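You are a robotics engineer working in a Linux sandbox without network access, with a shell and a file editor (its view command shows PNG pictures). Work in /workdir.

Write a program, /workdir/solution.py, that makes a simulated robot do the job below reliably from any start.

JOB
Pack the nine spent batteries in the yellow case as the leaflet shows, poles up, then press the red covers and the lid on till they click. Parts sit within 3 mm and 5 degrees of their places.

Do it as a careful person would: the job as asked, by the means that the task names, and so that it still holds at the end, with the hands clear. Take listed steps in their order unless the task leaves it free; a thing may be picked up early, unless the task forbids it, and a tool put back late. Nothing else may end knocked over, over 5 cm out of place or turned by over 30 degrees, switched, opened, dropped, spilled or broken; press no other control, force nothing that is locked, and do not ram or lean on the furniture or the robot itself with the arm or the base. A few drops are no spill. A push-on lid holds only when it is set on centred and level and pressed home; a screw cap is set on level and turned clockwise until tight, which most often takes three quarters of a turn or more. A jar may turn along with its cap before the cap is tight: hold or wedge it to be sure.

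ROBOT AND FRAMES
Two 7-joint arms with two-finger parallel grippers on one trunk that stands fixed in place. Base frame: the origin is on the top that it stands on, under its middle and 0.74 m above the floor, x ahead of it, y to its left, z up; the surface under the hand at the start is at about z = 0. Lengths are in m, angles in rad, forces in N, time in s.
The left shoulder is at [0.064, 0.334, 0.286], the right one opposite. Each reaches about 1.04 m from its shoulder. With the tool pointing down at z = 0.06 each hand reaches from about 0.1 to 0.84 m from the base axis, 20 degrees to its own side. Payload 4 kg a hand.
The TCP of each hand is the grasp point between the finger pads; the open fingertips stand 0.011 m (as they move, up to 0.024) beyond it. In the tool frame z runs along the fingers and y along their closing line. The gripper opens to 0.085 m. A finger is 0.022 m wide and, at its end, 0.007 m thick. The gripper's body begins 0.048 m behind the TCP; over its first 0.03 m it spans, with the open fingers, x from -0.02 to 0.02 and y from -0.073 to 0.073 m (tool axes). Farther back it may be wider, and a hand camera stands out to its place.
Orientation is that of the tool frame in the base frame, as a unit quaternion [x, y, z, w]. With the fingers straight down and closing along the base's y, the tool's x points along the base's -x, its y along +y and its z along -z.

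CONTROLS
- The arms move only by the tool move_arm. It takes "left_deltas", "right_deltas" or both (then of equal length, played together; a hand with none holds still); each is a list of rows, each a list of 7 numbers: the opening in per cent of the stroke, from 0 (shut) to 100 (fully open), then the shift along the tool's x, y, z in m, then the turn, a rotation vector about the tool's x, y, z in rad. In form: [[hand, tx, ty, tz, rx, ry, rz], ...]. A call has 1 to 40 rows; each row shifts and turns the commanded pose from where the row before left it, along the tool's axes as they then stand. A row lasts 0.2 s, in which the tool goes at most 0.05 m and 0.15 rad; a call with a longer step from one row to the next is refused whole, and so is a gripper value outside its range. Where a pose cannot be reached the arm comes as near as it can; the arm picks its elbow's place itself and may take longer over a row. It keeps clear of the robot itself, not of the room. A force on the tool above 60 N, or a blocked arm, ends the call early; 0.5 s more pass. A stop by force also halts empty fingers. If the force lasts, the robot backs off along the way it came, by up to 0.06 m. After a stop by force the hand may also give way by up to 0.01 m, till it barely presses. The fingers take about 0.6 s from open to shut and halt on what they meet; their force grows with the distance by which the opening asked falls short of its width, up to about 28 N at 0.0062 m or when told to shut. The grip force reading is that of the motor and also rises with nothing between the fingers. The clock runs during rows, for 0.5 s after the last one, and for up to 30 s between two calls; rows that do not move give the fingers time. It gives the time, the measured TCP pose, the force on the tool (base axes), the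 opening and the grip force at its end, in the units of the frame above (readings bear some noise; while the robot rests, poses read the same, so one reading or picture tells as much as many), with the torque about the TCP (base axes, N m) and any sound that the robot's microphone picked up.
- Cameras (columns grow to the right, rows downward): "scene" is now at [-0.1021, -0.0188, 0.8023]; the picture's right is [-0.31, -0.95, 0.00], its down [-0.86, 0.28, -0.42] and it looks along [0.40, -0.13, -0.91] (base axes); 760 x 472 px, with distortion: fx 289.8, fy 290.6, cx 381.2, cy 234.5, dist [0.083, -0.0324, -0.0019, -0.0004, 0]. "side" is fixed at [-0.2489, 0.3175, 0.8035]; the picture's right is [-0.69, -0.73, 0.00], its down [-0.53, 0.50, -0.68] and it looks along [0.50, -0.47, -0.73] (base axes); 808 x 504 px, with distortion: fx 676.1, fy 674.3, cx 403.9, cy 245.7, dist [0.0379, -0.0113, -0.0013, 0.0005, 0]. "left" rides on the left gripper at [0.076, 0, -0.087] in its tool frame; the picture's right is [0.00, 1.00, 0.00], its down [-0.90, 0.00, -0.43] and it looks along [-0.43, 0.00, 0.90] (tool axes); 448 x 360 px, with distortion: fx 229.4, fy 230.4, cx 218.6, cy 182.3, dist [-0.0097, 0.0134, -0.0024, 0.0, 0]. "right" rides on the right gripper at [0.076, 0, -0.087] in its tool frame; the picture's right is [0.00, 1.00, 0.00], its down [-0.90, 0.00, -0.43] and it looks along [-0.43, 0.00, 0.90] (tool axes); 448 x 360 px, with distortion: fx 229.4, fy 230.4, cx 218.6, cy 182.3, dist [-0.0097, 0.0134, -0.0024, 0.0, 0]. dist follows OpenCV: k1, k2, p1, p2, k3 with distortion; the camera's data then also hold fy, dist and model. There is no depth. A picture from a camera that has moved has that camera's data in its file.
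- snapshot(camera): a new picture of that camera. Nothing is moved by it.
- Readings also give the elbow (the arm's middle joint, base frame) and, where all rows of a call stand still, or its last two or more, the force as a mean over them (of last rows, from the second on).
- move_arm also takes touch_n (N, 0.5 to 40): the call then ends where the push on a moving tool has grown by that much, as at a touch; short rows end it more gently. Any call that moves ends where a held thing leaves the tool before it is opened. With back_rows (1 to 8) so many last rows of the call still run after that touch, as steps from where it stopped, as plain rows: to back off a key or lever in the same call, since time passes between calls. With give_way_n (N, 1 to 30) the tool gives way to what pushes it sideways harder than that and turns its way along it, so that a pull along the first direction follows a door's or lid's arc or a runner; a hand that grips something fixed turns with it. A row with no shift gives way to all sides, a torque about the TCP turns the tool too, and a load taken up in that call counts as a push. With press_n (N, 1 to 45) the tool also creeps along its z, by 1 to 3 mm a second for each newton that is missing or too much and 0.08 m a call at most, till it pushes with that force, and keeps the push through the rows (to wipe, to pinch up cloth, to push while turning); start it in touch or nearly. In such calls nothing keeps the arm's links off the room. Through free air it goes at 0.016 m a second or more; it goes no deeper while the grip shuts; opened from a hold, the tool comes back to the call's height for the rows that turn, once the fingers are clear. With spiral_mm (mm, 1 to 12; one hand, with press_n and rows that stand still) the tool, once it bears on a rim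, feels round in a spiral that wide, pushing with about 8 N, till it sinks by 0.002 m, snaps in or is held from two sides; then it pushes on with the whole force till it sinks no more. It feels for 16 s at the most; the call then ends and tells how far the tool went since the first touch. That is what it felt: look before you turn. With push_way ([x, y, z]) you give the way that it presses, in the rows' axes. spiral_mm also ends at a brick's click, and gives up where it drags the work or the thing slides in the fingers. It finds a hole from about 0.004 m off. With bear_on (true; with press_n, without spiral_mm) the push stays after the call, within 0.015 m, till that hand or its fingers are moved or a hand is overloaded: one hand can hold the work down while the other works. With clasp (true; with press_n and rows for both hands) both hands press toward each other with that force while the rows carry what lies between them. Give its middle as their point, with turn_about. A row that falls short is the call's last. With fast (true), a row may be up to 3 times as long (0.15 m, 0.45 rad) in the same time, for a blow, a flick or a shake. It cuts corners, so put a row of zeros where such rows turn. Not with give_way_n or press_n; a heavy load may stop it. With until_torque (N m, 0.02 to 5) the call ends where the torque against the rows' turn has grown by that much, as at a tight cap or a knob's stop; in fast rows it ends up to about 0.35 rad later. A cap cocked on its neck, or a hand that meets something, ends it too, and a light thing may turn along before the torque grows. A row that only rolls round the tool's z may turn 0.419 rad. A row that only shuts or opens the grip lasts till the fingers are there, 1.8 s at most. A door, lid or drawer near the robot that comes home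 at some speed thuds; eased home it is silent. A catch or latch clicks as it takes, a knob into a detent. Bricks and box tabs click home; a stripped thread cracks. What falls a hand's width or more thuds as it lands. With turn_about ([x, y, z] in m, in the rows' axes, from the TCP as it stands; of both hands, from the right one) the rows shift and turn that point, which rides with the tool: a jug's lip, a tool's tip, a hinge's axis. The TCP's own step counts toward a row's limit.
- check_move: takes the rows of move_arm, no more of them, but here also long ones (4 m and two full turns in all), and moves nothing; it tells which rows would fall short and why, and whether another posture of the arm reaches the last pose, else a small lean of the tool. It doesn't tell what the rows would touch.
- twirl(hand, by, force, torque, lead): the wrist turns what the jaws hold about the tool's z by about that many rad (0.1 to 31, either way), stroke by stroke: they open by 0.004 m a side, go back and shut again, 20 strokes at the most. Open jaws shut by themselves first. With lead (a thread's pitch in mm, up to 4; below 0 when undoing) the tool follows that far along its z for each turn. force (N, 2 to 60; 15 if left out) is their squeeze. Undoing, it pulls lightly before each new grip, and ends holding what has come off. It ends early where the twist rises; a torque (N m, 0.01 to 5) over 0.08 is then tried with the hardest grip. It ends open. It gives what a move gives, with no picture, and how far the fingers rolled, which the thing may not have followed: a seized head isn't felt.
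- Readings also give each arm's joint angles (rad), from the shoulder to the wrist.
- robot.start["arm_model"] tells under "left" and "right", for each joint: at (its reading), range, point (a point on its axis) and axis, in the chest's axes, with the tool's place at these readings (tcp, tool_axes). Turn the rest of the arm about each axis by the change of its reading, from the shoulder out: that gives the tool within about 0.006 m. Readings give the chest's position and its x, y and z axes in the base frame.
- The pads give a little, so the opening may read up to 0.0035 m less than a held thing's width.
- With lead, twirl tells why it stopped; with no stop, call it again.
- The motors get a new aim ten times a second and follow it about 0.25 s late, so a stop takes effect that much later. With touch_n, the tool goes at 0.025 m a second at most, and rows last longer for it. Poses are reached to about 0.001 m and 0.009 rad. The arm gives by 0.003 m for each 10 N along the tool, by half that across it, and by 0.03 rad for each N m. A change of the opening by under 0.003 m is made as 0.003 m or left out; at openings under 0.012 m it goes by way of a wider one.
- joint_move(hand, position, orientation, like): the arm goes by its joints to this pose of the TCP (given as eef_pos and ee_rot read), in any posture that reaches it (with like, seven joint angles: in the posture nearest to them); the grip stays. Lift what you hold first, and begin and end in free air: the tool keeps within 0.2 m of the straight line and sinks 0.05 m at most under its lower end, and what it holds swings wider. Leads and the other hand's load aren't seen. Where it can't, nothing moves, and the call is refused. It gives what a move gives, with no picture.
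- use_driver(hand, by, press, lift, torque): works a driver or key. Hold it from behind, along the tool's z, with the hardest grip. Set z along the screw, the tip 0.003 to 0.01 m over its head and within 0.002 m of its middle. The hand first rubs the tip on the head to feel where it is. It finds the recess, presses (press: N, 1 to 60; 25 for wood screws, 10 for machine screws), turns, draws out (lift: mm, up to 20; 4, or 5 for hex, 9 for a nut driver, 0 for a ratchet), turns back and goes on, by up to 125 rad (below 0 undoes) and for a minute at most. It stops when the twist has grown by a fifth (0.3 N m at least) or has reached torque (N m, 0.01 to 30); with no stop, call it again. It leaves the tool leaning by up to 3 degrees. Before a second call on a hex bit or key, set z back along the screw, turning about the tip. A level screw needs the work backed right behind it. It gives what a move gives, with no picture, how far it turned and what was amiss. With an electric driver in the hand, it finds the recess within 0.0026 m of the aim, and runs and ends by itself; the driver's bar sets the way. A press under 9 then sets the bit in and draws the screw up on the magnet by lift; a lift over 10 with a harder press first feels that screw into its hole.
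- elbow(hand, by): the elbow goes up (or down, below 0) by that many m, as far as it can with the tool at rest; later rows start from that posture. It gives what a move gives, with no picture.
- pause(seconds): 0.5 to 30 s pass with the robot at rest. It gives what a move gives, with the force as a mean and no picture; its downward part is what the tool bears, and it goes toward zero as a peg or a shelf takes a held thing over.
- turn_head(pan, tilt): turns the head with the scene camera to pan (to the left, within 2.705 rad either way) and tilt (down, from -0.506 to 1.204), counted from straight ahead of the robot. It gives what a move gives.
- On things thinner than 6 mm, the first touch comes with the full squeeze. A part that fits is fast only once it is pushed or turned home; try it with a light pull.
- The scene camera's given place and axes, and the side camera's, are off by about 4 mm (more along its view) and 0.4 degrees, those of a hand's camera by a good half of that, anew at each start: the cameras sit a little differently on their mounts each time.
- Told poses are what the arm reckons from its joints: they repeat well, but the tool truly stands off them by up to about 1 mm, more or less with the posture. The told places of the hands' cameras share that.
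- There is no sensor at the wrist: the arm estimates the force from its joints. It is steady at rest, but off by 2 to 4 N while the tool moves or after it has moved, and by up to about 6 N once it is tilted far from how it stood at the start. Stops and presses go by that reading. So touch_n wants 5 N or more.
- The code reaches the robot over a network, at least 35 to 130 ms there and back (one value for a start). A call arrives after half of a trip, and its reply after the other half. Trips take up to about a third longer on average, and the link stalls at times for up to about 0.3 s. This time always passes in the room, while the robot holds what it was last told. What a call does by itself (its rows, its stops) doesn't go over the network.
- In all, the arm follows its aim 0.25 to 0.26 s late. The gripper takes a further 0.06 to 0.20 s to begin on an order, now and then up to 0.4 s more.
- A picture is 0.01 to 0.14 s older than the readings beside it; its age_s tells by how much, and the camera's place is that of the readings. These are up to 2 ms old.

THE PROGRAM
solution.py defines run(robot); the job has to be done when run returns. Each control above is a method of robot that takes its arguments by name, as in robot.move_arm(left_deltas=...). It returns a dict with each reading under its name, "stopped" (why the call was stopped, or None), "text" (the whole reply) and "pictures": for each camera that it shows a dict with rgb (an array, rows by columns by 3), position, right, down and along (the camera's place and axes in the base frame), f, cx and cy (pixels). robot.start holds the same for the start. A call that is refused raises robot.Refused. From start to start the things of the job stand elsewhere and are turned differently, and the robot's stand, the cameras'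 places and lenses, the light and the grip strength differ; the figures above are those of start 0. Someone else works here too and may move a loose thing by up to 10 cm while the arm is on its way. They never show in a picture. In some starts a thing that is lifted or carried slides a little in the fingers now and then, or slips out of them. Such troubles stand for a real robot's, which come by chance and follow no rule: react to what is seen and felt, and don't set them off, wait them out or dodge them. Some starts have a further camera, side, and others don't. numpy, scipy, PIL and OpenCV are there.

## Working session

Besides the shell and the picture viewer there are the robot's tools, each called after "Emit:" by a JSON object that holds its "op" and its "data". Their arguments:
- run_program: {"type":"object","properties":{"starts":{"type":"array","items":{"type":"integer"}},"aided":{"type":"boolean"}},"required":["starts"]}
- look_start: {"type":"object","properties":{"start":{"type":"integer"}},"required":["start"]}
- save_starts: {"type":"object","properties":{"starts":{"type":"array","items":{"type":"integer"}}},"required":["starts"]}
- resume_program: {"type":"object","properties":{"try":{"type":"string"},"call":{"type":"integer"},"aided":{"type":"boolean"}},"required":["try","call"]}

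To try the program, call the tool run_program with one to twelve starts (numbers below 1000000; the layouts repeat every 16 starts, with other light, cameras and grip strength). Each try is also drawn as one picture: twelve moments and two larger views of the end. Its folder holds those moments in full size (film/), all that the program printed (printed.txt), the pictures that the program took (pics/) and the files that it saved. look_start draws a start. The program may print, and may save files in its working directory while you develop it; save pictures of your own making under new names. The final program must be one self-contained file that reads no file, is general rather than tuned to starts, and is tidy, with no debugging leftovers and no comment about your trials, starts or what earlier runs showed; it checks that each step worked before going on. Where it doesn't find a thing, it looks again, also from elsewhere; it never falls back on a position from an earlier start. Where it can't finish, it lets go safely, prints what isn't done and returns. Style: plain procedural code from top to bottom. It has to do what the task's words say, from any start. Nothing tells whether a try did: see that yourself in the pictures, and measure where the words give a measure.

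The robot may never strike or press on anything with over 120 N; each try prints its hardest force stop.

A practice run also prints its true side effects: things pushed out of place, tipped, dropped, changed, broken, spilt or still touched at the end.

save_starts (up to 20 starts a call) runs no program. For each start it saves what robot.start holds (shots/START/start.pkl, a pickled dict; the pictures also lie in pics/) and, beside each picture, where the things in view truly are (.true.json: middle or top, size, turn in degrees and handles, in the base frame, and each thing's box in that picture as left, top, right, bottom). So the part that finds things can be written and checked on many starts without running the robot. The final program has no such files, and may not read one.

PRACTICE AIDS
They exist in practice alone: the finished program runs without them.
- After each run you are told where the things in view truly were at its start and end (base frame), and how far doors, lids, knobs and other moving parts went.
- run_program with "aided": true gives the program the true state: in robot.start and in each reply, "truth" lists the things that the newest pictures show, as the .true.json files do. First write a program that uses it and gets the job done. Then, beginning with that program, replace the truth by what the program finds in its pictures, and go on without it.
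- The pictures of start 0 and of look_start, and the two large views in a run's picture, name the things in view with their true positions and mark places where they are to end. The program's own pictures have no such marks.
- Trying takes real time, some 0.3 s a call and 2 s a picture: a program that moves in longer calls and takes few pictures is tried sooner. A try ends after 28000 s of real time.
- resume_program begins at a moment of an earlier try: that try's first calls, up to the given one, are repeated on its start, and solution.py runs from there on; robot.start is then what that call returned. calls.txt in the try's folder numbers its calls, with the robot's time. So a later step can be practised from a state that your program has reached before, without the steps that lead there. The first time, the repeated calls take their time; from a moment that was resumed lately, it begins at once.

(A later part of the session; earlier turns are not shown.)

View /workdir/v/a.png

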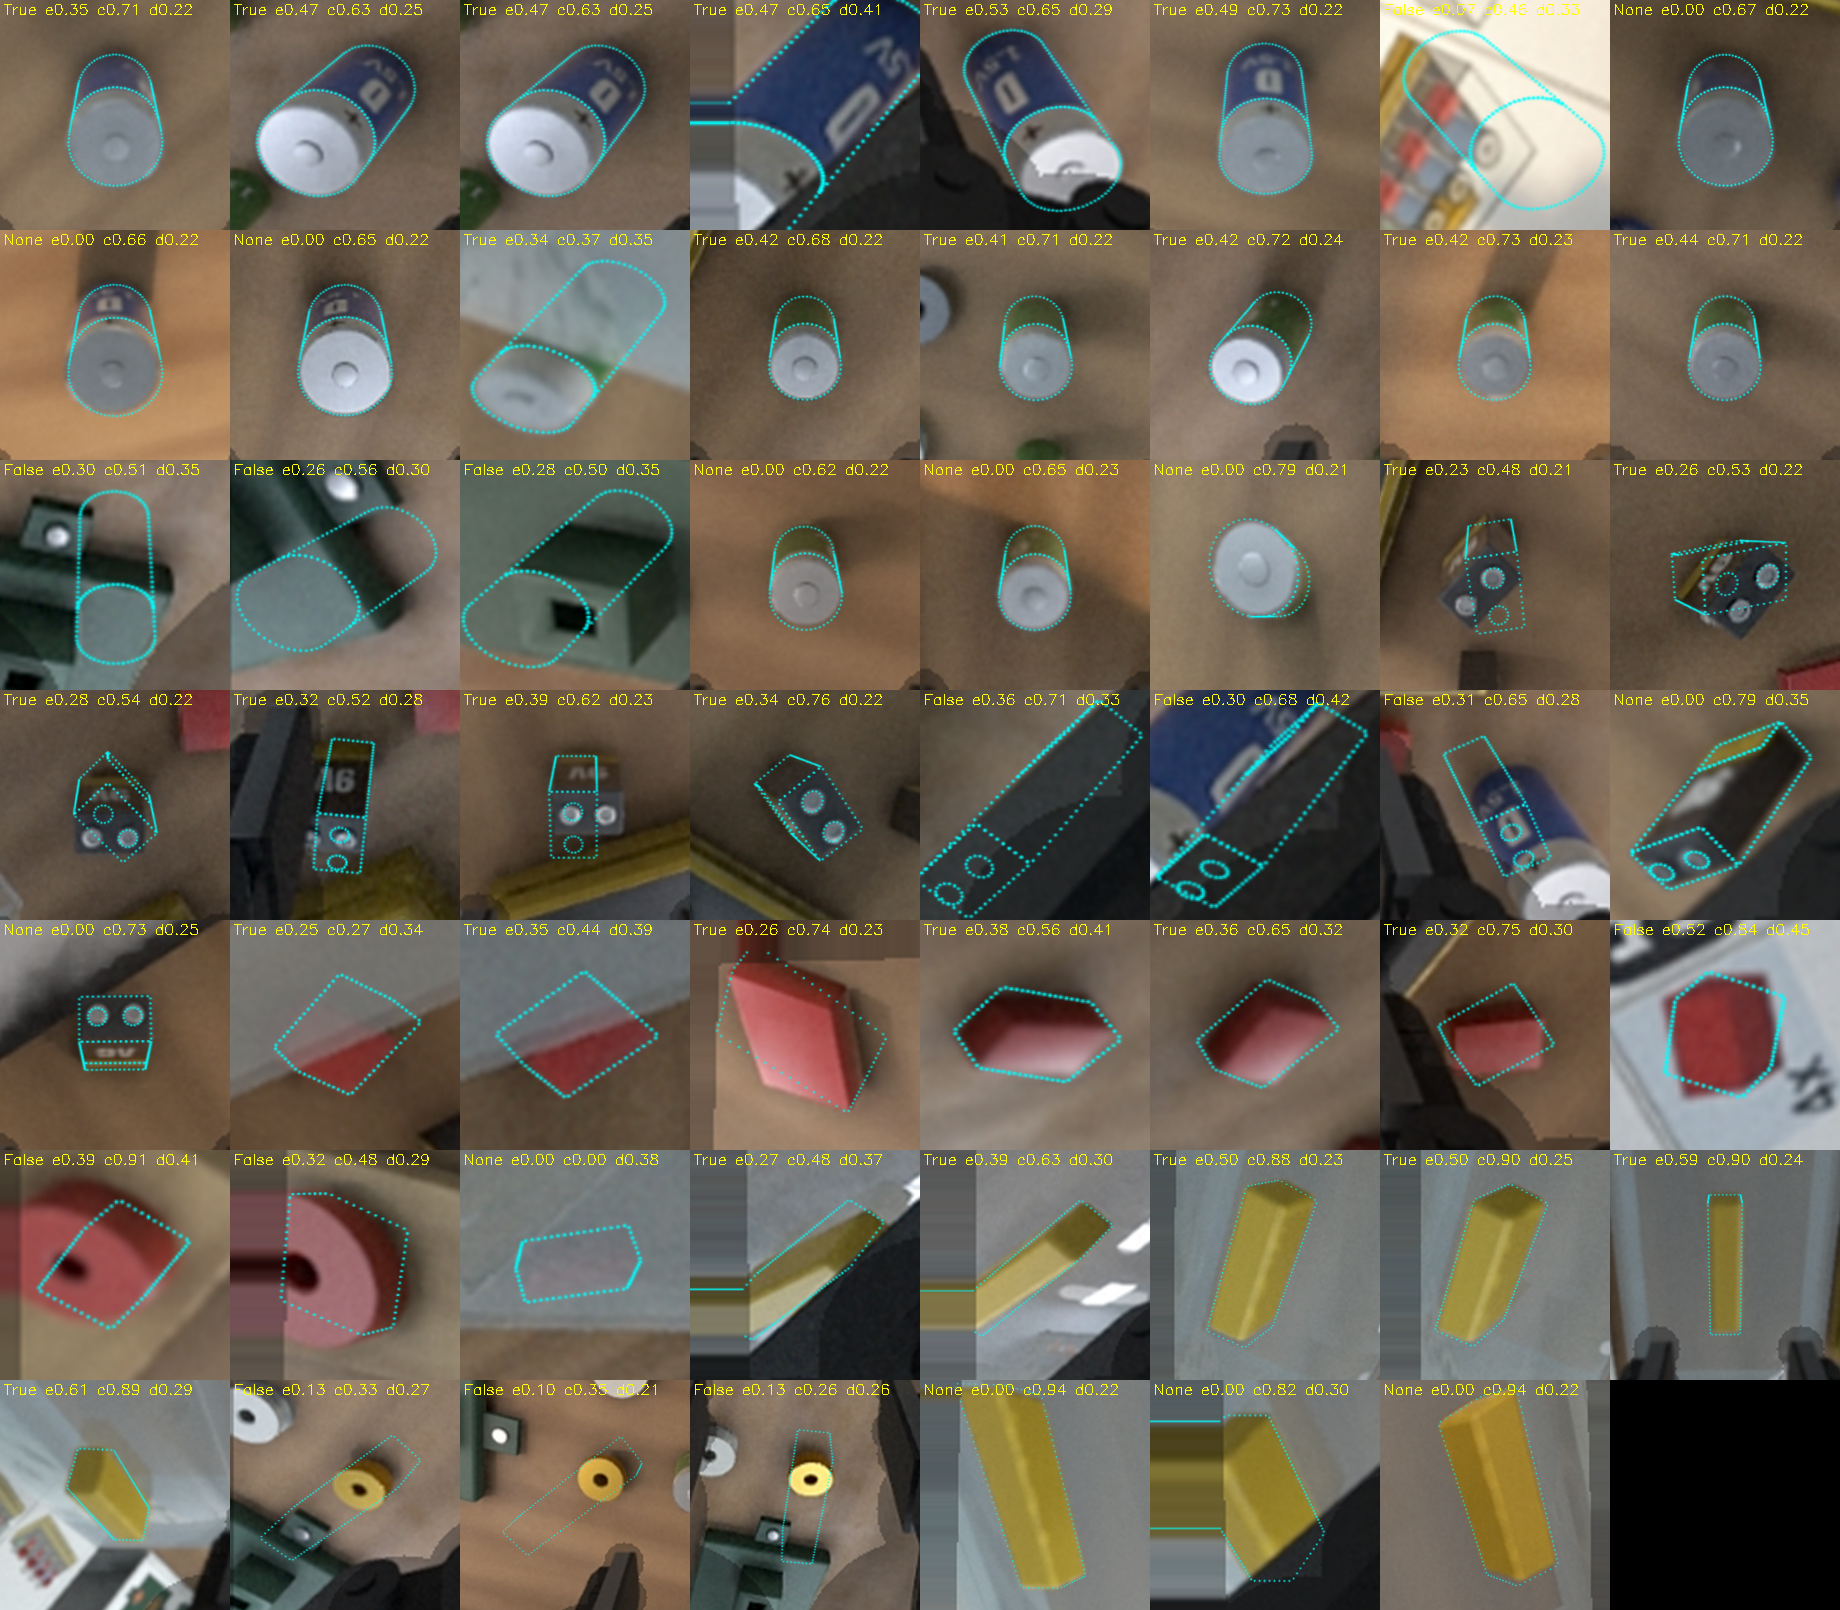

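```bash
cd /workdir; ls; wc -l src/*.py; cat src/head.py src/kin.py
```

```text
__pycache__
ba.py
col.py
crop.py
dbg.py
dev.py
dv.py
exp1.py
lib.py
offl.py
ov.py
pics
pt.py
runs
shots
solution.py
src
start0
t1.py
t2.py
t3.py
t4.py
tile.py
v
   41 src/find.py
   38 src/head.py
  187 src/kin.py
   62 src/motion.py
  215 src/plan.py
  271 src/sight.py
  814 total
from itertools import product
from types import SimpleNamespace

import cv2
import numpy as np
from scipy.sparse.csgraph import dijkstra
from scipy.spatial.transform import Rotation

HANDS = ('left', 'right')
STROKE = 0.085
SWIVELS = np.radians([0, -25, 25, -50, 50])
# Balls along an arm: between two joints, share of the way, the hinge they flank, how far off, radius.
ARM_BALLS = [(1, 3, 0.0, 1, 0.025, 0.052), (1, 3, 0.17, 1, 0.027, 0.047), (1, 3, 0.33, 1, 0.012, 0.048), (1, 3, 0.5, 1, 0, 0.05),
             (1, 3, 0.67, 3, 0.012, 0.048), (1, 3, 0.83, 3, 0.027, 0.047), (1, 3, 1.0, 3, 0.025, 0.052),
             (3, 5, 0.22, 3, 0.027, 0.044), (3, 5, 0.44, 3, 0.012, 0.04), (3, 5, 0.64, 3, 0, 0.04), (3, 5, 0.82, 5, 0.018, 0.038),
             (3, 5, 1.0, 5, 0.02, 0.04), (5, 6, 0.3, 5, 0.018, 0.038), (5, 6, 0.56, 5, 0, 0.04), (5, 6, 0.8, 5, 0, 0.04)]

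# Half sizes of the parts along their own axes; z points to the poles.
HALF = {'large cell': np.array([0.0165, 0.0165, 0.0305]), 'medium cell': np.array([0.013, 0.013, 0.025]),
        'block': np.array([0.013, 0.0085, 0.024]), 'cover': np.array([0.0155, 0.011, 0.0065]),
        'lid': np.array([0.1205, 0.0605, 0.0425]), 'case': np.array([0.1205, 0.0605, 0.0165])}
CELLS = ('large cell', 'medium cell')
# The places in the case, along its own x and y.
PLACES = {'large cell': [(-0.088, 0.027), (-0.041, 0.027), (0.006, 0.027)], 'medium cell': [(0.05, 0.027), (0.09, 0.027)],
          'block': [(x, -0.034) for x in (-0.084, -0.028, 0.028, 0.084)],
          'cover': [(x, -0.034) for x in (-0.084, -0.028, 0.028, 0.084)], 'lid': [(0.0, 0.0)]}
# Height of a part's underside when it is home, and when it first meets what it goes into.
SEAT = {'large cell': 0.008, 'medium cell': 0.008, 'block': 0.008, 'cover': 0.047, 'lid': 0.016}
MOUTH = {'large cell': 0.0323, 'medium cell': 0.0323, 'block': 0.0323, 'cover': 0.056, 'lid': 0.0323}
# How high above an upright part's underside the fingertips end.
TIP_HEIGHT = {'large cell': 0.031, 'medium cell': 0.029, 'block': 0.029, 'cover': 0.0025, 'lid': 0.068}
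CARRY_HEIGHT = 0.095
S = SimpleNamespace()
HANDLE_WIDTH = 0.016
PICK_SPARE = {'large cell': 0.018, 'medium cell': 0.018, 'block': 0.016, 'cover': 0.014, 'lid': 0.02}
RELEASE_SPARE = 0.009
KEY_COLOUR = {'large cell': 'blue', 'medium cell': 'green', 'block': 'slate', 'cover': 'red', 'lid': 'yellow', 'case': 'slate'}
SIGHT = 0.45
# ---------------------------------------------------------------- kinematics

def unit(vectors):
    return vectors / np.maximum(np.linalg.norm(vectors, axis=-1, keepdims=True), 1e-12)


def turn_z(angle):
    c, s = np.cos(angle), np.sin(angle)
    return np.array([[c, -s, 0.0], [s, c, 0.0], [0.0, 0.0, 1.0]])


def turn_y(angle):
    c, s = np.cos(angle), np.sin(angle)
    return np.array([[c, 0.0, s], [0.0, 1.0, 0.0], [-s, 0.0, c]])


def tool_axes(yaw, lean=0.0):
    """Tool pointing down, its camera looking toward yaw; lean swings the fingertips that way."""
    return turn_z(yaw) @ turn_y(-lean) @ np.diag([-1.0, 1.0, -1.0])


def forward(hand, q):
    """Joint points, joint axes, TCP and tool axes for each row of joint angles."""
    model = S.arm[hand]
    q = np.atleast_2d(q)
    rot, shift = np.tile(np.eye(3), (len(q), 1, 1)), np.tile(S.chest, (len(q), 1))
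    points, axes = [], []
    for i in range(7):
        point, axis = model['point'][i], model['axis'][i] / np.linalg.norm(model['axis'][i])
        points.append(rot @ point + shift)
        axes.append(rot @ axis)
        cross = np.cross(np.eye(3), axis)
        angle = (q[:, i] - model['at'][i])[:, None, None]
        rot = rot @ (np.eye(3) + np.sin(angle) * cross + (1 - np.cos(angle)) * (cross @ cross))
        shift = points[-1] - rot @ point
    return np.stack(points, 1), np.stack(axes, 1), rot @ model['tcp'] + shift, rot @ model['tool_axes'].T


def inverse(hand, q, place, axes, rounds=6):
    """Least-motion steps from each row of q to its tool pose. Gives the angles and which arrived."""
    q = np.array(np.atleast_2d(q), float)
    for i in range(rounds + 1):
        points, joint_axes, tcp, tool = forward(hand, q)
        miss = np.hstack([place - tcp, Rotation.from_matrix(axes @ tool.transpose(0, 2, 1)).as_rotvec()])
        if i == rounds:
            return q, (np.abs(miss) * [1, 1, 1, 0.3, 0.3, 0.3]).max(1) < 0.0006
        jacobian = np.concatenate([np.cross(joint_axes, tcp[:, None] - points), joint_axes], 2)
        gram = jacobian.transpose(0, 2, 1) @ jacobian + 1e-5 * np.eye(6)
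        step = (jacobian @ np.linalg.solve(gram, miss[..., None]))[..., 0]
        q += step / np.maximum(1.0, np.abs(step).max(1, keepdims=True) / 0.3)


def postures(hand, place, axes):
    """Joint angles with the elbow swung to several sides for each tool pose, and the pose each belongs to."""
    points, hinge, tcp, tool = (value[0] for value in forward(hand, np.zeros(7)))
    upper, fore = points[3, 2] - points[1, 2], points[5, 2] - points[3, 2]
    index = np.repeat(np.arange(len(place)), len(SWIVELS) * 4)
    swivel, flip_shoulder, flip_wrist = np.tile(np.array(list(product(SWIVELS, (1, -1), (1, -1)))), (len(place), 1)).T
    span = place[index] - axes[index, :, 2] * (tcp[2] - points[5, 2]) - [points[0, 0], points[0, 1], points[1, 2]]
    length = np.linalg.norm(span, axis=1, keepdims=True)
    side = unit(np.cross(span, [0, 0, 1.0]))
    outward = np.cos(swivel)[:, None] * np.cross(side, span / length) + np.sin(swivel)[:, None] * side
    along = np.clip((length ** 2 + upper ** 2 - fore ** 2) / (2 * length), -upper, upper - 0.001)
    elbow = along * span / length + np.sqrt(upper ** 2 - along ** 2) * outward
    rot, q = np.tile(np.eye(3), (len(index), 1, 1)), np.zeros((len(index), 7))
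    for i, aim, sign in ((0, elbow, flip_shoulder), (2, span - elbow, np.ones(len(index))), (4, axes[index, :, 2], flip_wrist)):
        aim = unit(np.einsum('nji,nj->ni', rot, aim))
        bends_to = sign[:, None] * np.cross(hinge[i + 1], [0, 0, 1.0])
        q[:, i] = np.arctan2(np.cross(bends_to, aim) @ hinge[i], (bends_to * aim).sum(1))
        q[:, i + 1] = sign * np.arccos(np.clip(aim[:, 2], -1, 1))
        for k in (i, i + 1):
            rot = rot @ Rotation.from_rotvec(q[:, k, None] * unit(hinge[k])).as_matrix()
    wanted = np.einsum('nji,nj->ni', rot, axes[index, :, 0])
    q[:, 6] = np.arctan2(np.cross(tool[:, 0], wanted) @ hinge[6], wanted @ tool[:, 0])
    keep = (np.abs(q[:, 2]) < 1.9) & (np.abs(q[:, 4]) < 1.9) & (length[:, 0] < upper + fore) & (limit_room(hand, q) > -0.1)
    if not keep.any():
        return q[keep], index[keep]
    q, arrived = inverse(hand, q[keep], place[index[keep]], axes[index[keep]], 4)
    return q[arrived], index[keep][arrived]


def limit_room(hand, q):
    """How far each posture stays from the joints' ends and from the stretched arm."""
    low, high = S.arm[hand]['range'].T
    return np.minimum(np.minimum(q - low, high - q).min(1), q[:, 3] - 0.3)


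# ---------------------------------------------------------------- the robot's shape

def tip_reach(opening):
    """How far the fingertips stand beyond the TCP."""
    return np.sqrt(0.0575 ** 2 - (opening / 2 - 0.0057) ** 2) - 0.0333


def hand_balls(opening):
    """Rows of x, y, z, radius in the tool frame that fill the gripper and its camera."""
    half, tip = opening / 2, tip_reach(opening)
    knuckle = np.array([0.0552 + 0.081 * opening, -0.0635 - 0.28 * opening])
    elbow = np.array([half + 0.0255, tip - 0.051])
    balls = [(0, 0, -0.115, 0.04), (0, 0, -0.145, 0.04), (0.082, 0, -0.1, 0.021), (0.05, 0, -0.125, 0.015),
             (-0.046, 0, -0.1, 0.017), (-0.046, 0, -0.125, 0.017)]
    for side in (-1, 1):
        balls += [(x, side * (half + 0.004), tip - z, 0.0045) for x in (-0.0075, 0.0075) for z in (0.004, 0.014, 0.026)]
        balls += [(0, side * (half + 0.008), tip - 0.04, 0.0135), (0, side * (half + 0.004) * 0.7, -0.05, 0.019),
                  (0, side * 0.012, -0.085, 0.032), (0.058, side * 0.024, -0.165, 0.023)]
        balls += [(0, side * y, z, 0.013) for y, z in np.linspace(elbow - [0.004, 0], knuckle - [0.002, 0], 4)]
    return np.array(balls)


def robot_balls(hand, q, carried):
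    """Centres (rows of q, balls, 3) and radii of the moving arm, then of the balls carried on the tool."""
    points, axes, tcp, tool = forward(hand, q)
    centres, radii = [], []
    for first, last, share, hinge, spread, radius in ARM_BALLS:
        middle = points[:, first] + share * (points[:, last] - points[:, first])
        for side in (-spread, spread) if spread else (0.0,):
            centres.append(middle + side * axes[:, hinge])
            radii.append(radius)
    on_tool = tcp[:, None] + carried[:, :3] @ tool.transpose(0, 2, 1)
    return np.concatenate([np.stack(centres, 1), on_tool], 1), np.r_[radii, carried[:, 3]]


def prism(centre, half, radius=0.0, axes=np.eye(3)):
    """A box of these half sizes, widened by radius along its own x and y."""
    return np.r_[centre, half, radius, np.ravel(axes)]


def gaps(points, solid):
    """Distance from each point to a prism; below zero inside it."""
    local = np.abs((points - solid[:3]) @ solid[7:].reshape(3, 3)) - solid[3:6]
    x, y, z = local[..., 0], local[..., 1], local[..., 2]
    flat = np.hypot(np.maximum(x, 0), np.maximum(y, 0)) + np.minimum(np.maximum(x, y), 0) - solid[6]
    return np.hypot(np.maximum(flat, 0), np.maximum(z, 0)) + np.minimum(np.maximum(flat, z), 0)


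def trunk_solids():
    """The arms' bases and the head's post."""
    solids = [prism([0, 0, 0.05], [0, 0, 0.05], 0.05), prism([-0.02, 0, 0.11], [0.085, 0.022, 0.013], 0.008),
              prism([-0.058, 0, 0.46], [0, 0, 0.35], 0.02, turn_y(-0.155)), prism([-0.11, 0, 0.8], [0, 0, 0.05], 0.08)]
    for hand in HANDS:
        foot = S.arm[hand]['point'][0] + S.chest
        solids.append(prism([foot[0] - 0.005, foot[1], 0.13], [0.005, 0, 0.13], 0.047))
    return solids


def arm_solids(hand):
    """Three cylinders round an arm as it stands."""
    points, _, tcp, _ = forward(hand, joints(hand))
    solids = []
    for start, end, radius in ((points[0, 1], points[0, 3], 0.075), (points[0, 3], points[0, 5], 0.065), (points[0, 5], tcp[0], 0.1)):
        z = unit(end - start)
        x = unit(np.cross(z, [0.6, 0.8, 0.01]))
        half = np.linalg.norm(end - start) / 2 + 0.045
        solids.append(prism((start + end) / 2, [0, 0, half], radius, np.stack([x, np.cross(z, x), z], 1)))
    return solids


def widened(solid, margin):
    return solid + np.r_[0, 0, 0, 0, 0, margin, margin, np.zeros(9)]


def ball_slack(centres, radii, solids):
    """For each set of balls, the least gap to any solid, counted up to 5 cm."""
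    least = np.full(len(centres), 0.05)
    low, high = centres.min(0) - radii[:, None], centres.max(0) + radii[:, None]
    middle, extent = (low + high) / 2, np.linalg.norm(high - low, axis=1) / 2
    for solid in solids:
        near = gaps(middle, solid) < extent + 0.05
        if near.any():
            least = np.minimum(least, (gaps(centres[:, near], solid) - radii[near]).min(1))
    return least


def tool_slack(place, axes, carried, solids):
    """The least gap between the balls on the tool and the solids, for each tool pose."""
    return ball_slack(place[:, None] + carried[:, :3] @ axes.transpose(0, 2, 1), carried[:, 3], solids)


def arm_slack(hand, q, carried, solids):
    """The least gap between an arm and the solids or the robot itself, for each posture."""
    q = np.atleast_2d(q)
    centres, radii = robot_balls(hand, q, carried)
    own = [widened(solid, 0.008) for solid in trunk_solids()] + [widened(solid, 0.02) for solid in arm_solids(other(hand))]
    least = np.minimum(ball_slack(centres[:, 2:], radii[2:], solids), ball_slack(centres[:, 6:], radii[6:], own))
    on_tool = slice(len(radii) - len(carried), None)
    to_shoulder = np.linalg.norm(centres[:, on_tool, None] - centres[:, None, :7], axis=3) - radii[on_tool, None] - radii[:7]
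    return np.minimum(least, to_shoulder.min((1, 2)) - 0.008)
```

```bash
cd /workdir; cat src/plan.py src/motion.py
```

```text
# ---------------------------------------------------------------- the things on the table

def make_thing(kind, place, axes):
    return SimpleNamespace(kind=kind, place=np.array(place, float), axes=np.array(axes, float), home=None)


def half_height(kind, axes):
    """Half of a part's extent from the table up."""
    if kind in CELLS:
        return abs(axes[2, 2]) * HALF[kind][2] + np.hypot(*axes[2, :2]) * HALF[kind][0]
    return np.abs(axes[2]) @ HALF[kind]


def is_upright(thing):
    return thing.axes[2, 2] > 0.97


def solids_of(thing):
    half = HALF[thing.kind]
    if thing.kind in CELLS:
        return [prism(thing.place, [0, 0, half[2]], half[0], thing.axes)]
    if thing.kind == 'lid':
        return [prism(thing.place - 0.01 * thing.axes[:, 2], half - [0, 0, 0.01], 0, thing.axes),
                prism(thing.place + 0.0325 * thing.axes[:, 2], [0.035, 0.008, 0.01], 0, thing.axes)]
    return [prism(thing.place, half, 0, thing.axes)]


def obstacles(skip=()):
    """All that a hand must keep clear of, with a margin, but for the things in skip."""
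    solids = [prism([0, 0, -0.5], [3, 3, 0.5])] + [widened(solid, 0.008) for solid in S.room]
    for thing in S.things:
        if not any(thing is skipped for skipped in skip):
            solids += [widened(solid, 0.002 if thing is S.case or thing.home is not None else 0.003) for solid in solids_of(thing)]
    return solids


def part_balls(kind):
    """Rows of x, y, z, radius in a part's frame that outline it."""
    half = HALF[kind]
    if kind in CELLS:
        return np.array([(0, 0, z * (half[2] - half[0]), half[0]) for z in (-1, 0, 1)]
                        + [(x * half[0] * 0.53, y * half[0] * 0.53, z * (half[2] - 0.004), 0.004) for x, y, z in product((-1, 1), repeat=3)])
    if kind == 'lid':
        return np.array([(x * 0.1105, y * 0.0505, z, 0.01) for x in np.linspace(-1, 1, 9) for y in (-1, 0, 1) for z in (-0.0325, 0.0125)])
    return np.array([(*(np.array(corner) * (half - 0.004)), 0.004) for corner in product((-1, 1), (-1, 1), (-1, 0, 1))])


# ---------------------------------------------------------------- grasps

def in_case(kind, slot):
    """Where the middle of a part is when it is home."""
    x, y = PLACES[kind][slot]
    return (S.case.place + S.case.axes @ [x, y, 0]) * [1, 1, 0] + [0, 0, SEAT[kind] + HALF[kind][2]]


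def grasps(thing, leans):
    """Ways to take a part as it lies: the tool's place and axes in the part's frame, and the part's width."""
    kind, found = thing.kind, []
    top = thing.place[2] + half_height(kind, thing.axes)
    bottom = 2 * thing.place[2] - top
    lowest = bottom + (TIP_HEIGHT[kind] if is_upright(thing) else max(0.0025, top - bottom - 0.02))
    if kind in CELLS:
        lying = abs(thing.axes[2, 2]) < 0.7
        across = unit(np.cross([0, 0, 1.0], thing.axes[:, 2]))
        lines = [(sign * across, 2 * HALF[kind][0]) for sign in (-1, 1)] if lying else [
            (turn_z(angle)[:, 1], 2 * HALF[kind][0]) for angle in np.radians(np.arange(0, 360, 15))]
        lowest = bottom + 0.0025 if lying else lowest
    elif kind == 'lid':
        lines = [(sign * thing.axes[:, 1], HANDLE_WIDTH) for sign in (-1, 1)]
    else:
        lines = [(sign * thing.axes[:, i], 2 * HALF[kind][i]) for i in range(3) for sign in (-1, 1) if abs(thing.axes[2, i]) < 0.25]
    pad = np.array([(x, 0, -z) for x in np.linspace(-0.011, 0.011, 12) for z in np.linspace(0, 0.036, 19)])
    for (line, width), lean in product(lines, leans):
        axes = tool_axes(np.arctan2(-line[0], line[1]), lean)
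        points = (pad + [0, 0, tip_reach(width)]) @ axes.T
        rise = lowest - points[:, 2].min()
        patch = points[points[:, 2] + rise < top].mean(0)
        place = np.r_[thing.place[:2] - patch[:2], rise]
        found.append(SimpleNamespace(place=thing.axes.T @ (place - thing.place), axes=thing.axes.T @ axes, width=width))
    return found


def load_balls(kind, grasp):
    """The balls of a hand that holds a part."""
    balls = part_balls(kind)
    balls[:, :3] = (balls[:, :3] - grasp.place) @ grasp.axes
    return np.vstack([hand_balls(grasp.width), balls])


def stations(hand, thing, ways, poses, upward, solids, spare):
    """Clear postures for each way of holding a part at each of its poses, with the way in from above, cheapest first.

    upward tells whether the hand leaves straight up or back along its own z; spare is the added opening.
    """
    found = []
    for width in {way.width for way in ways}:
        pairs = [(i, pose) for i, way in enumerate(ways) if way.width == width for pose in poses(way)]
        if not pairs:
            continue
        place = np.array([pose[0] + pose[1] @ ways[i].place for i, pose in pairs])
        axes = np.array([pose[1] @ ways[i].axes for i, pose in pairs])
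        rise = np.array([max(0.03, CARRY_HEIGHT - pose[0][2] + half_height(thing.kind, pose[1])) for _, pose in pairs])
        out = rise[:, None] * (np.array([0, 0, 1.0]) if upward else axes[:, :, 2] / np.minimum(axes[:, 2:, 2], -0.6))
        balls = hand_balls(width + spare)
        fits = np.flatnonzero((axes[:, 2, 2] < -0.6) & (tool_slack(place, axes, balls, solids + trunk_solids()) > 0))
        if not len(fits):
            continue
        q, index = postures(hand, place[fits], axes[fits])
        index, room, limits = fits[index], np.full(len(q), 0.05), np.full(len(q), 1.0)
        for share in (0, 0.33, 0.67, 1):
            if not len(q):
                break
            q, arrived = inverse(hand, q, place[index] + share * out[index], axes[index], 3 if share else 0)
            limits = np.minimum(limits, limit_room(hand, q))
            room = np.minimum(room, arm_slack(hand, q, balls, solids[1:]) - (0.003 if share == 1 else 0))
            good = arrived & (room > 0) & (limits > 0.04)
            q, index, room, limits = q[good], index[good], room[good], limits[good]
        for posture, k, gap, limit in zip(q, index, room, limits):
            lean = np.arccos(-axes[k, 2, 2].clip(-1, 1))
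            cost = (3 * lean + 150 * max(0, 0.012 - gap) + 4 * max(0, 0.25 - limit) + 2 * max(0, 0.9 - posture[3])
                    + 0.6 * abs(np.sin(posture[2]) * np.sin(posture[1])) + 3 * max(0, 0.35 - abs(posture[5])))
            found.append(SimpleNamespace(way=pairs[k][0], pose=pairs[k][1], place=place[k], axes=axes[k], out=out[k], q=posture, cost=cost))
    return sorted(found, key=lambda station: station.cost)


def leaves_clear(thing, way, station, solids):
    """Whether the part in the hand stays clear of the rest on the straight way out."""
    shares = np.linspace(0.15, 1, 6)[:, None]
    balls = load_balls(thing.kind, way)[len(hand_balls(0)):]
    return tool_slack(station.place + shares * station.out, np.tile(station.axes, (6, 1, 1)), balls, solids[1:] + trunk_solids()).min() > -0.003


def home_poses(kind, slot):
    """For a way of holding a part, the turns in which it may sit in its place."""
    def poses(way):
        if kind not in CELLS:
            return [(in_case(kind, slot), S.case.axes @ turn_z(angle)) for angle in (0, np.pi)]
        spin = np.arctan2(way.axes[1, 1], way.axes[0, 1])
        return [(in_case(kind, slot), S.case.axes @ turn_z(angle - spin)) for angle in np.radians([0, 60, 90, 120, 180, 240, 270, 300])]
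    return poses


def plan_transfers(thing, poses, lean_sets, into_case):
    """Plans to take a part and set it down at one of its poses, best first: hand, grasp, where taken, where set."""
    solids = obstacles([thing])
    plans = []
    for leans in lean_sets:
        ways = grasps(thing, np.radians(leans))
        for hand in HANDS:
            takes = stations(hand, thing, ways, lambda way: [(thing.place, thing.axes)], False, solids, PICK_SPARE[thing.kind])
            clear = {way: leaves_clear(thing, ways[way], take, solids) for way, take in {take.way: take for take in takes}.items()}
            usable = [way for way in clear if clear[way]]
            sets = stations(hand, thing, [ways[way] for way in usable], poses, into_case, solids, RELEASE_SPARE) if usable else []
            for k, way in enumerate(usable):
                for take, put in product([t for t in takes if t.way == way][:3], [s for s in sets if s.way == k][:8]):
                    cost = (take.cost + put.cost + 0.2 * np.abs(take.q - put.q).max() + 0.1 * np.abs(take.q - joints(hand)).max()
                            + (0.5 if hand != S.working else 0))
                    plans.append(SimpleNamespace(hand=hand, way=ways[way], take=take, put=put, cost=cost))
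        if plans and min(plan.cost for plan in plans) < 2.5:
            break
    return sorted(plans, key=lambda plan: plan.cost)


# ---------------------------------------------------------------- paths

def leg_is_clear(hand, start, end, carried, solids):
    """Whether the straight way in the joints is clear; the margin fades in from what both ends have."""
    shares = np.linspace(0, 1, int(np.abs(end - start).max() / 0.03) + 3)
    room = arm_slack(hand, start + shares[:, None] * (end - start), carried, solids)
    steps = np.arange(len(shares))
    wanted = np.minimum(0.008, np.minimum(room[0] + 0.001 * steps, room[-1] + 0.001 * steps[::-1]) - 0.002)
    return (room >= wanted).all()


def find_path(hand, start, goal, carried, solids, attempt=0):
    """Postures from start to goal with clear straight legs between them, or None."""
    if attempt == 0 and leg_is_clear(hand, start, goal, carried, solids):
        return [start, goal]
    rng = np.random.default_rng(attempt)
    count = 240
    shares = np.clip(rng.uniform(-0.2, 1.2, (count, 1)), 0, 1)
    vias = start + shares * (goal - start)
    _, _, tcp, tool = forward(hand, vias)
    reach = rng.uniform(0.1, 1, (count, 1)) ** 2
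    vias, _ = inverse(hand, vias + reach * rng.normal(0, 0.3, (count, 7)),
                      tcp + reach * (rng.normal(0, 0.08, (count, 3)) + [0, 0, 0.2]), tool, 5)
    vias = vias[(limit_room(hand, vias) > 0.05) & (arm_slack(hand, vias, carried, solids) > 0.012)]
    nodes = np.vstack([start, goal, vias])
    lengths = np.linalg.norm((nodes[:, None] - nodes) * [1, 1.5, 1, 1.5, 0.5, 1, 0.3], axis=2) + 0.25
    lengths[0, 1] = lengths[1, 0] = 0
    verified = set()
    for _ in range(250):
        distance, before = dijkstra(lengths, indices=1, return_predecessors=True)
        if not np.isfinite(distance[0]):
            return None
        route = [0]
        while route[-1] != 1:
            route.append(before[route[-1]])
        for a, b in zip(route, route[1:]):
            if (a, b) not in verified and not leg_is_clear(hand, nodes[a], nodes[b], carried, solids):
                lengths[a, b] = lengths[b, a] = 0
                break
            verified.add((a, b))
        else:
            return list(nodes[route])
    return None


def short_legs(hand, start, end):
    """The ends of legs short enough for the tool to stay near the straight line."""
    tcp = forward(hand, np.linspace(start, end, 13))[2]
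    stray = np.linalg.norm(tcp - np.linspace(tcp[0], tcp[-1], 13), axis=1).max()
    if stray < 0.13 and tcp[:, 2].min() > min(tcp[0, 2], tcp[-1, 2]) - 0.03:
        return [end]
    return short_legs(hand, start, (start + end) / 2) + short_legs(hand, (start + end) / 2, end)
# ---------------------------------------------------------------- moving

def other(hand):
    return HANDS[1 - HANDS.index(hand)]


def joints(hand):
    return np.array(S.now[hand + '_joint angles'])


def tool_pose(hand):
    return np.array(S.now[hand + '_eef_pos']), Rotation.from_quat(S.now[hand + '_ee_rot']).as_matrix()


def play(hand, steps, **options):
    """Runs rows of shifts and turns with the opening that the hand has been given."""
    opening = float(np.clip(100 * S.opening[hand] / STROKE, 0, 100))
    S.now = S.robot.move_arm(**{hand + '_deltas': [[opening, *map(float, step)] for step in steps]}, **options)


def set_opening(hand, opening):
    if opening != S.opening[hand]:
        S.opening[hand] = opening
        play(hand, np.zeros((1, 6)))


def move(hand, place, axes, step=0.03, **options):
    """Takes the tool straight to a pose and tells whether it got there."""
    start, start_axes = tool_pose(hand)
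    turn = Rotation.from_matrix(start_axes.T @ axes).as_rotvec()
    count = int(min(38, max(np.linalg.norm(place - start) / step, np.linalg.norm(turn) / 0.1))) + 1
    turned = start_axes @ Rotation.from_rotvec(np.arange(count)[:, None] * turn / count).as_matrix()
    steps = np.hstack([(place - start) @ turned, np.tile(turn, (count, 1))]) / count
    play(hand, np.vstack([steps, np.zeros((1, 6))]), **options)
    return not S.now['stopped'] and np.linalg.norm(tool_pose(hand)[0] - place) < 0.003


def shift(hand, by, step=0.03, **options):
    place, axes = tool_pose(hand)
    return move(hand, place + by, axes, step, **options)


def travel(hand, goal, carried, solids):
    """Takes an arm through free air to a posture and tells whether it got there."""
    for attempt in range(4):
        path = find_path(hand, joints(hand), goal, carried, solids, attempt)
        if path is not None and follow(hand, path):
            return True
    return False


def follow(hand, path):
    for posture in [end for start, goal in zip(path, path[1:]) for end in short_legs(hand, start, goal)]:
        _, _, tcp, tool = forward(hand, posture)
        try:
            S.now = S.robot.joint_move(hand=hand, position=tcp[0].tolist(), like=posture.tolist(),
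                                       orientation=Rotation.from_matrix(tool[0]).as_quat().tolist())
        except S.robot.Refused:
            return False
        if S.now['stopped'] or np.abs(joints(hand) - posture).max() > 0.1:
            return False
    return True
```

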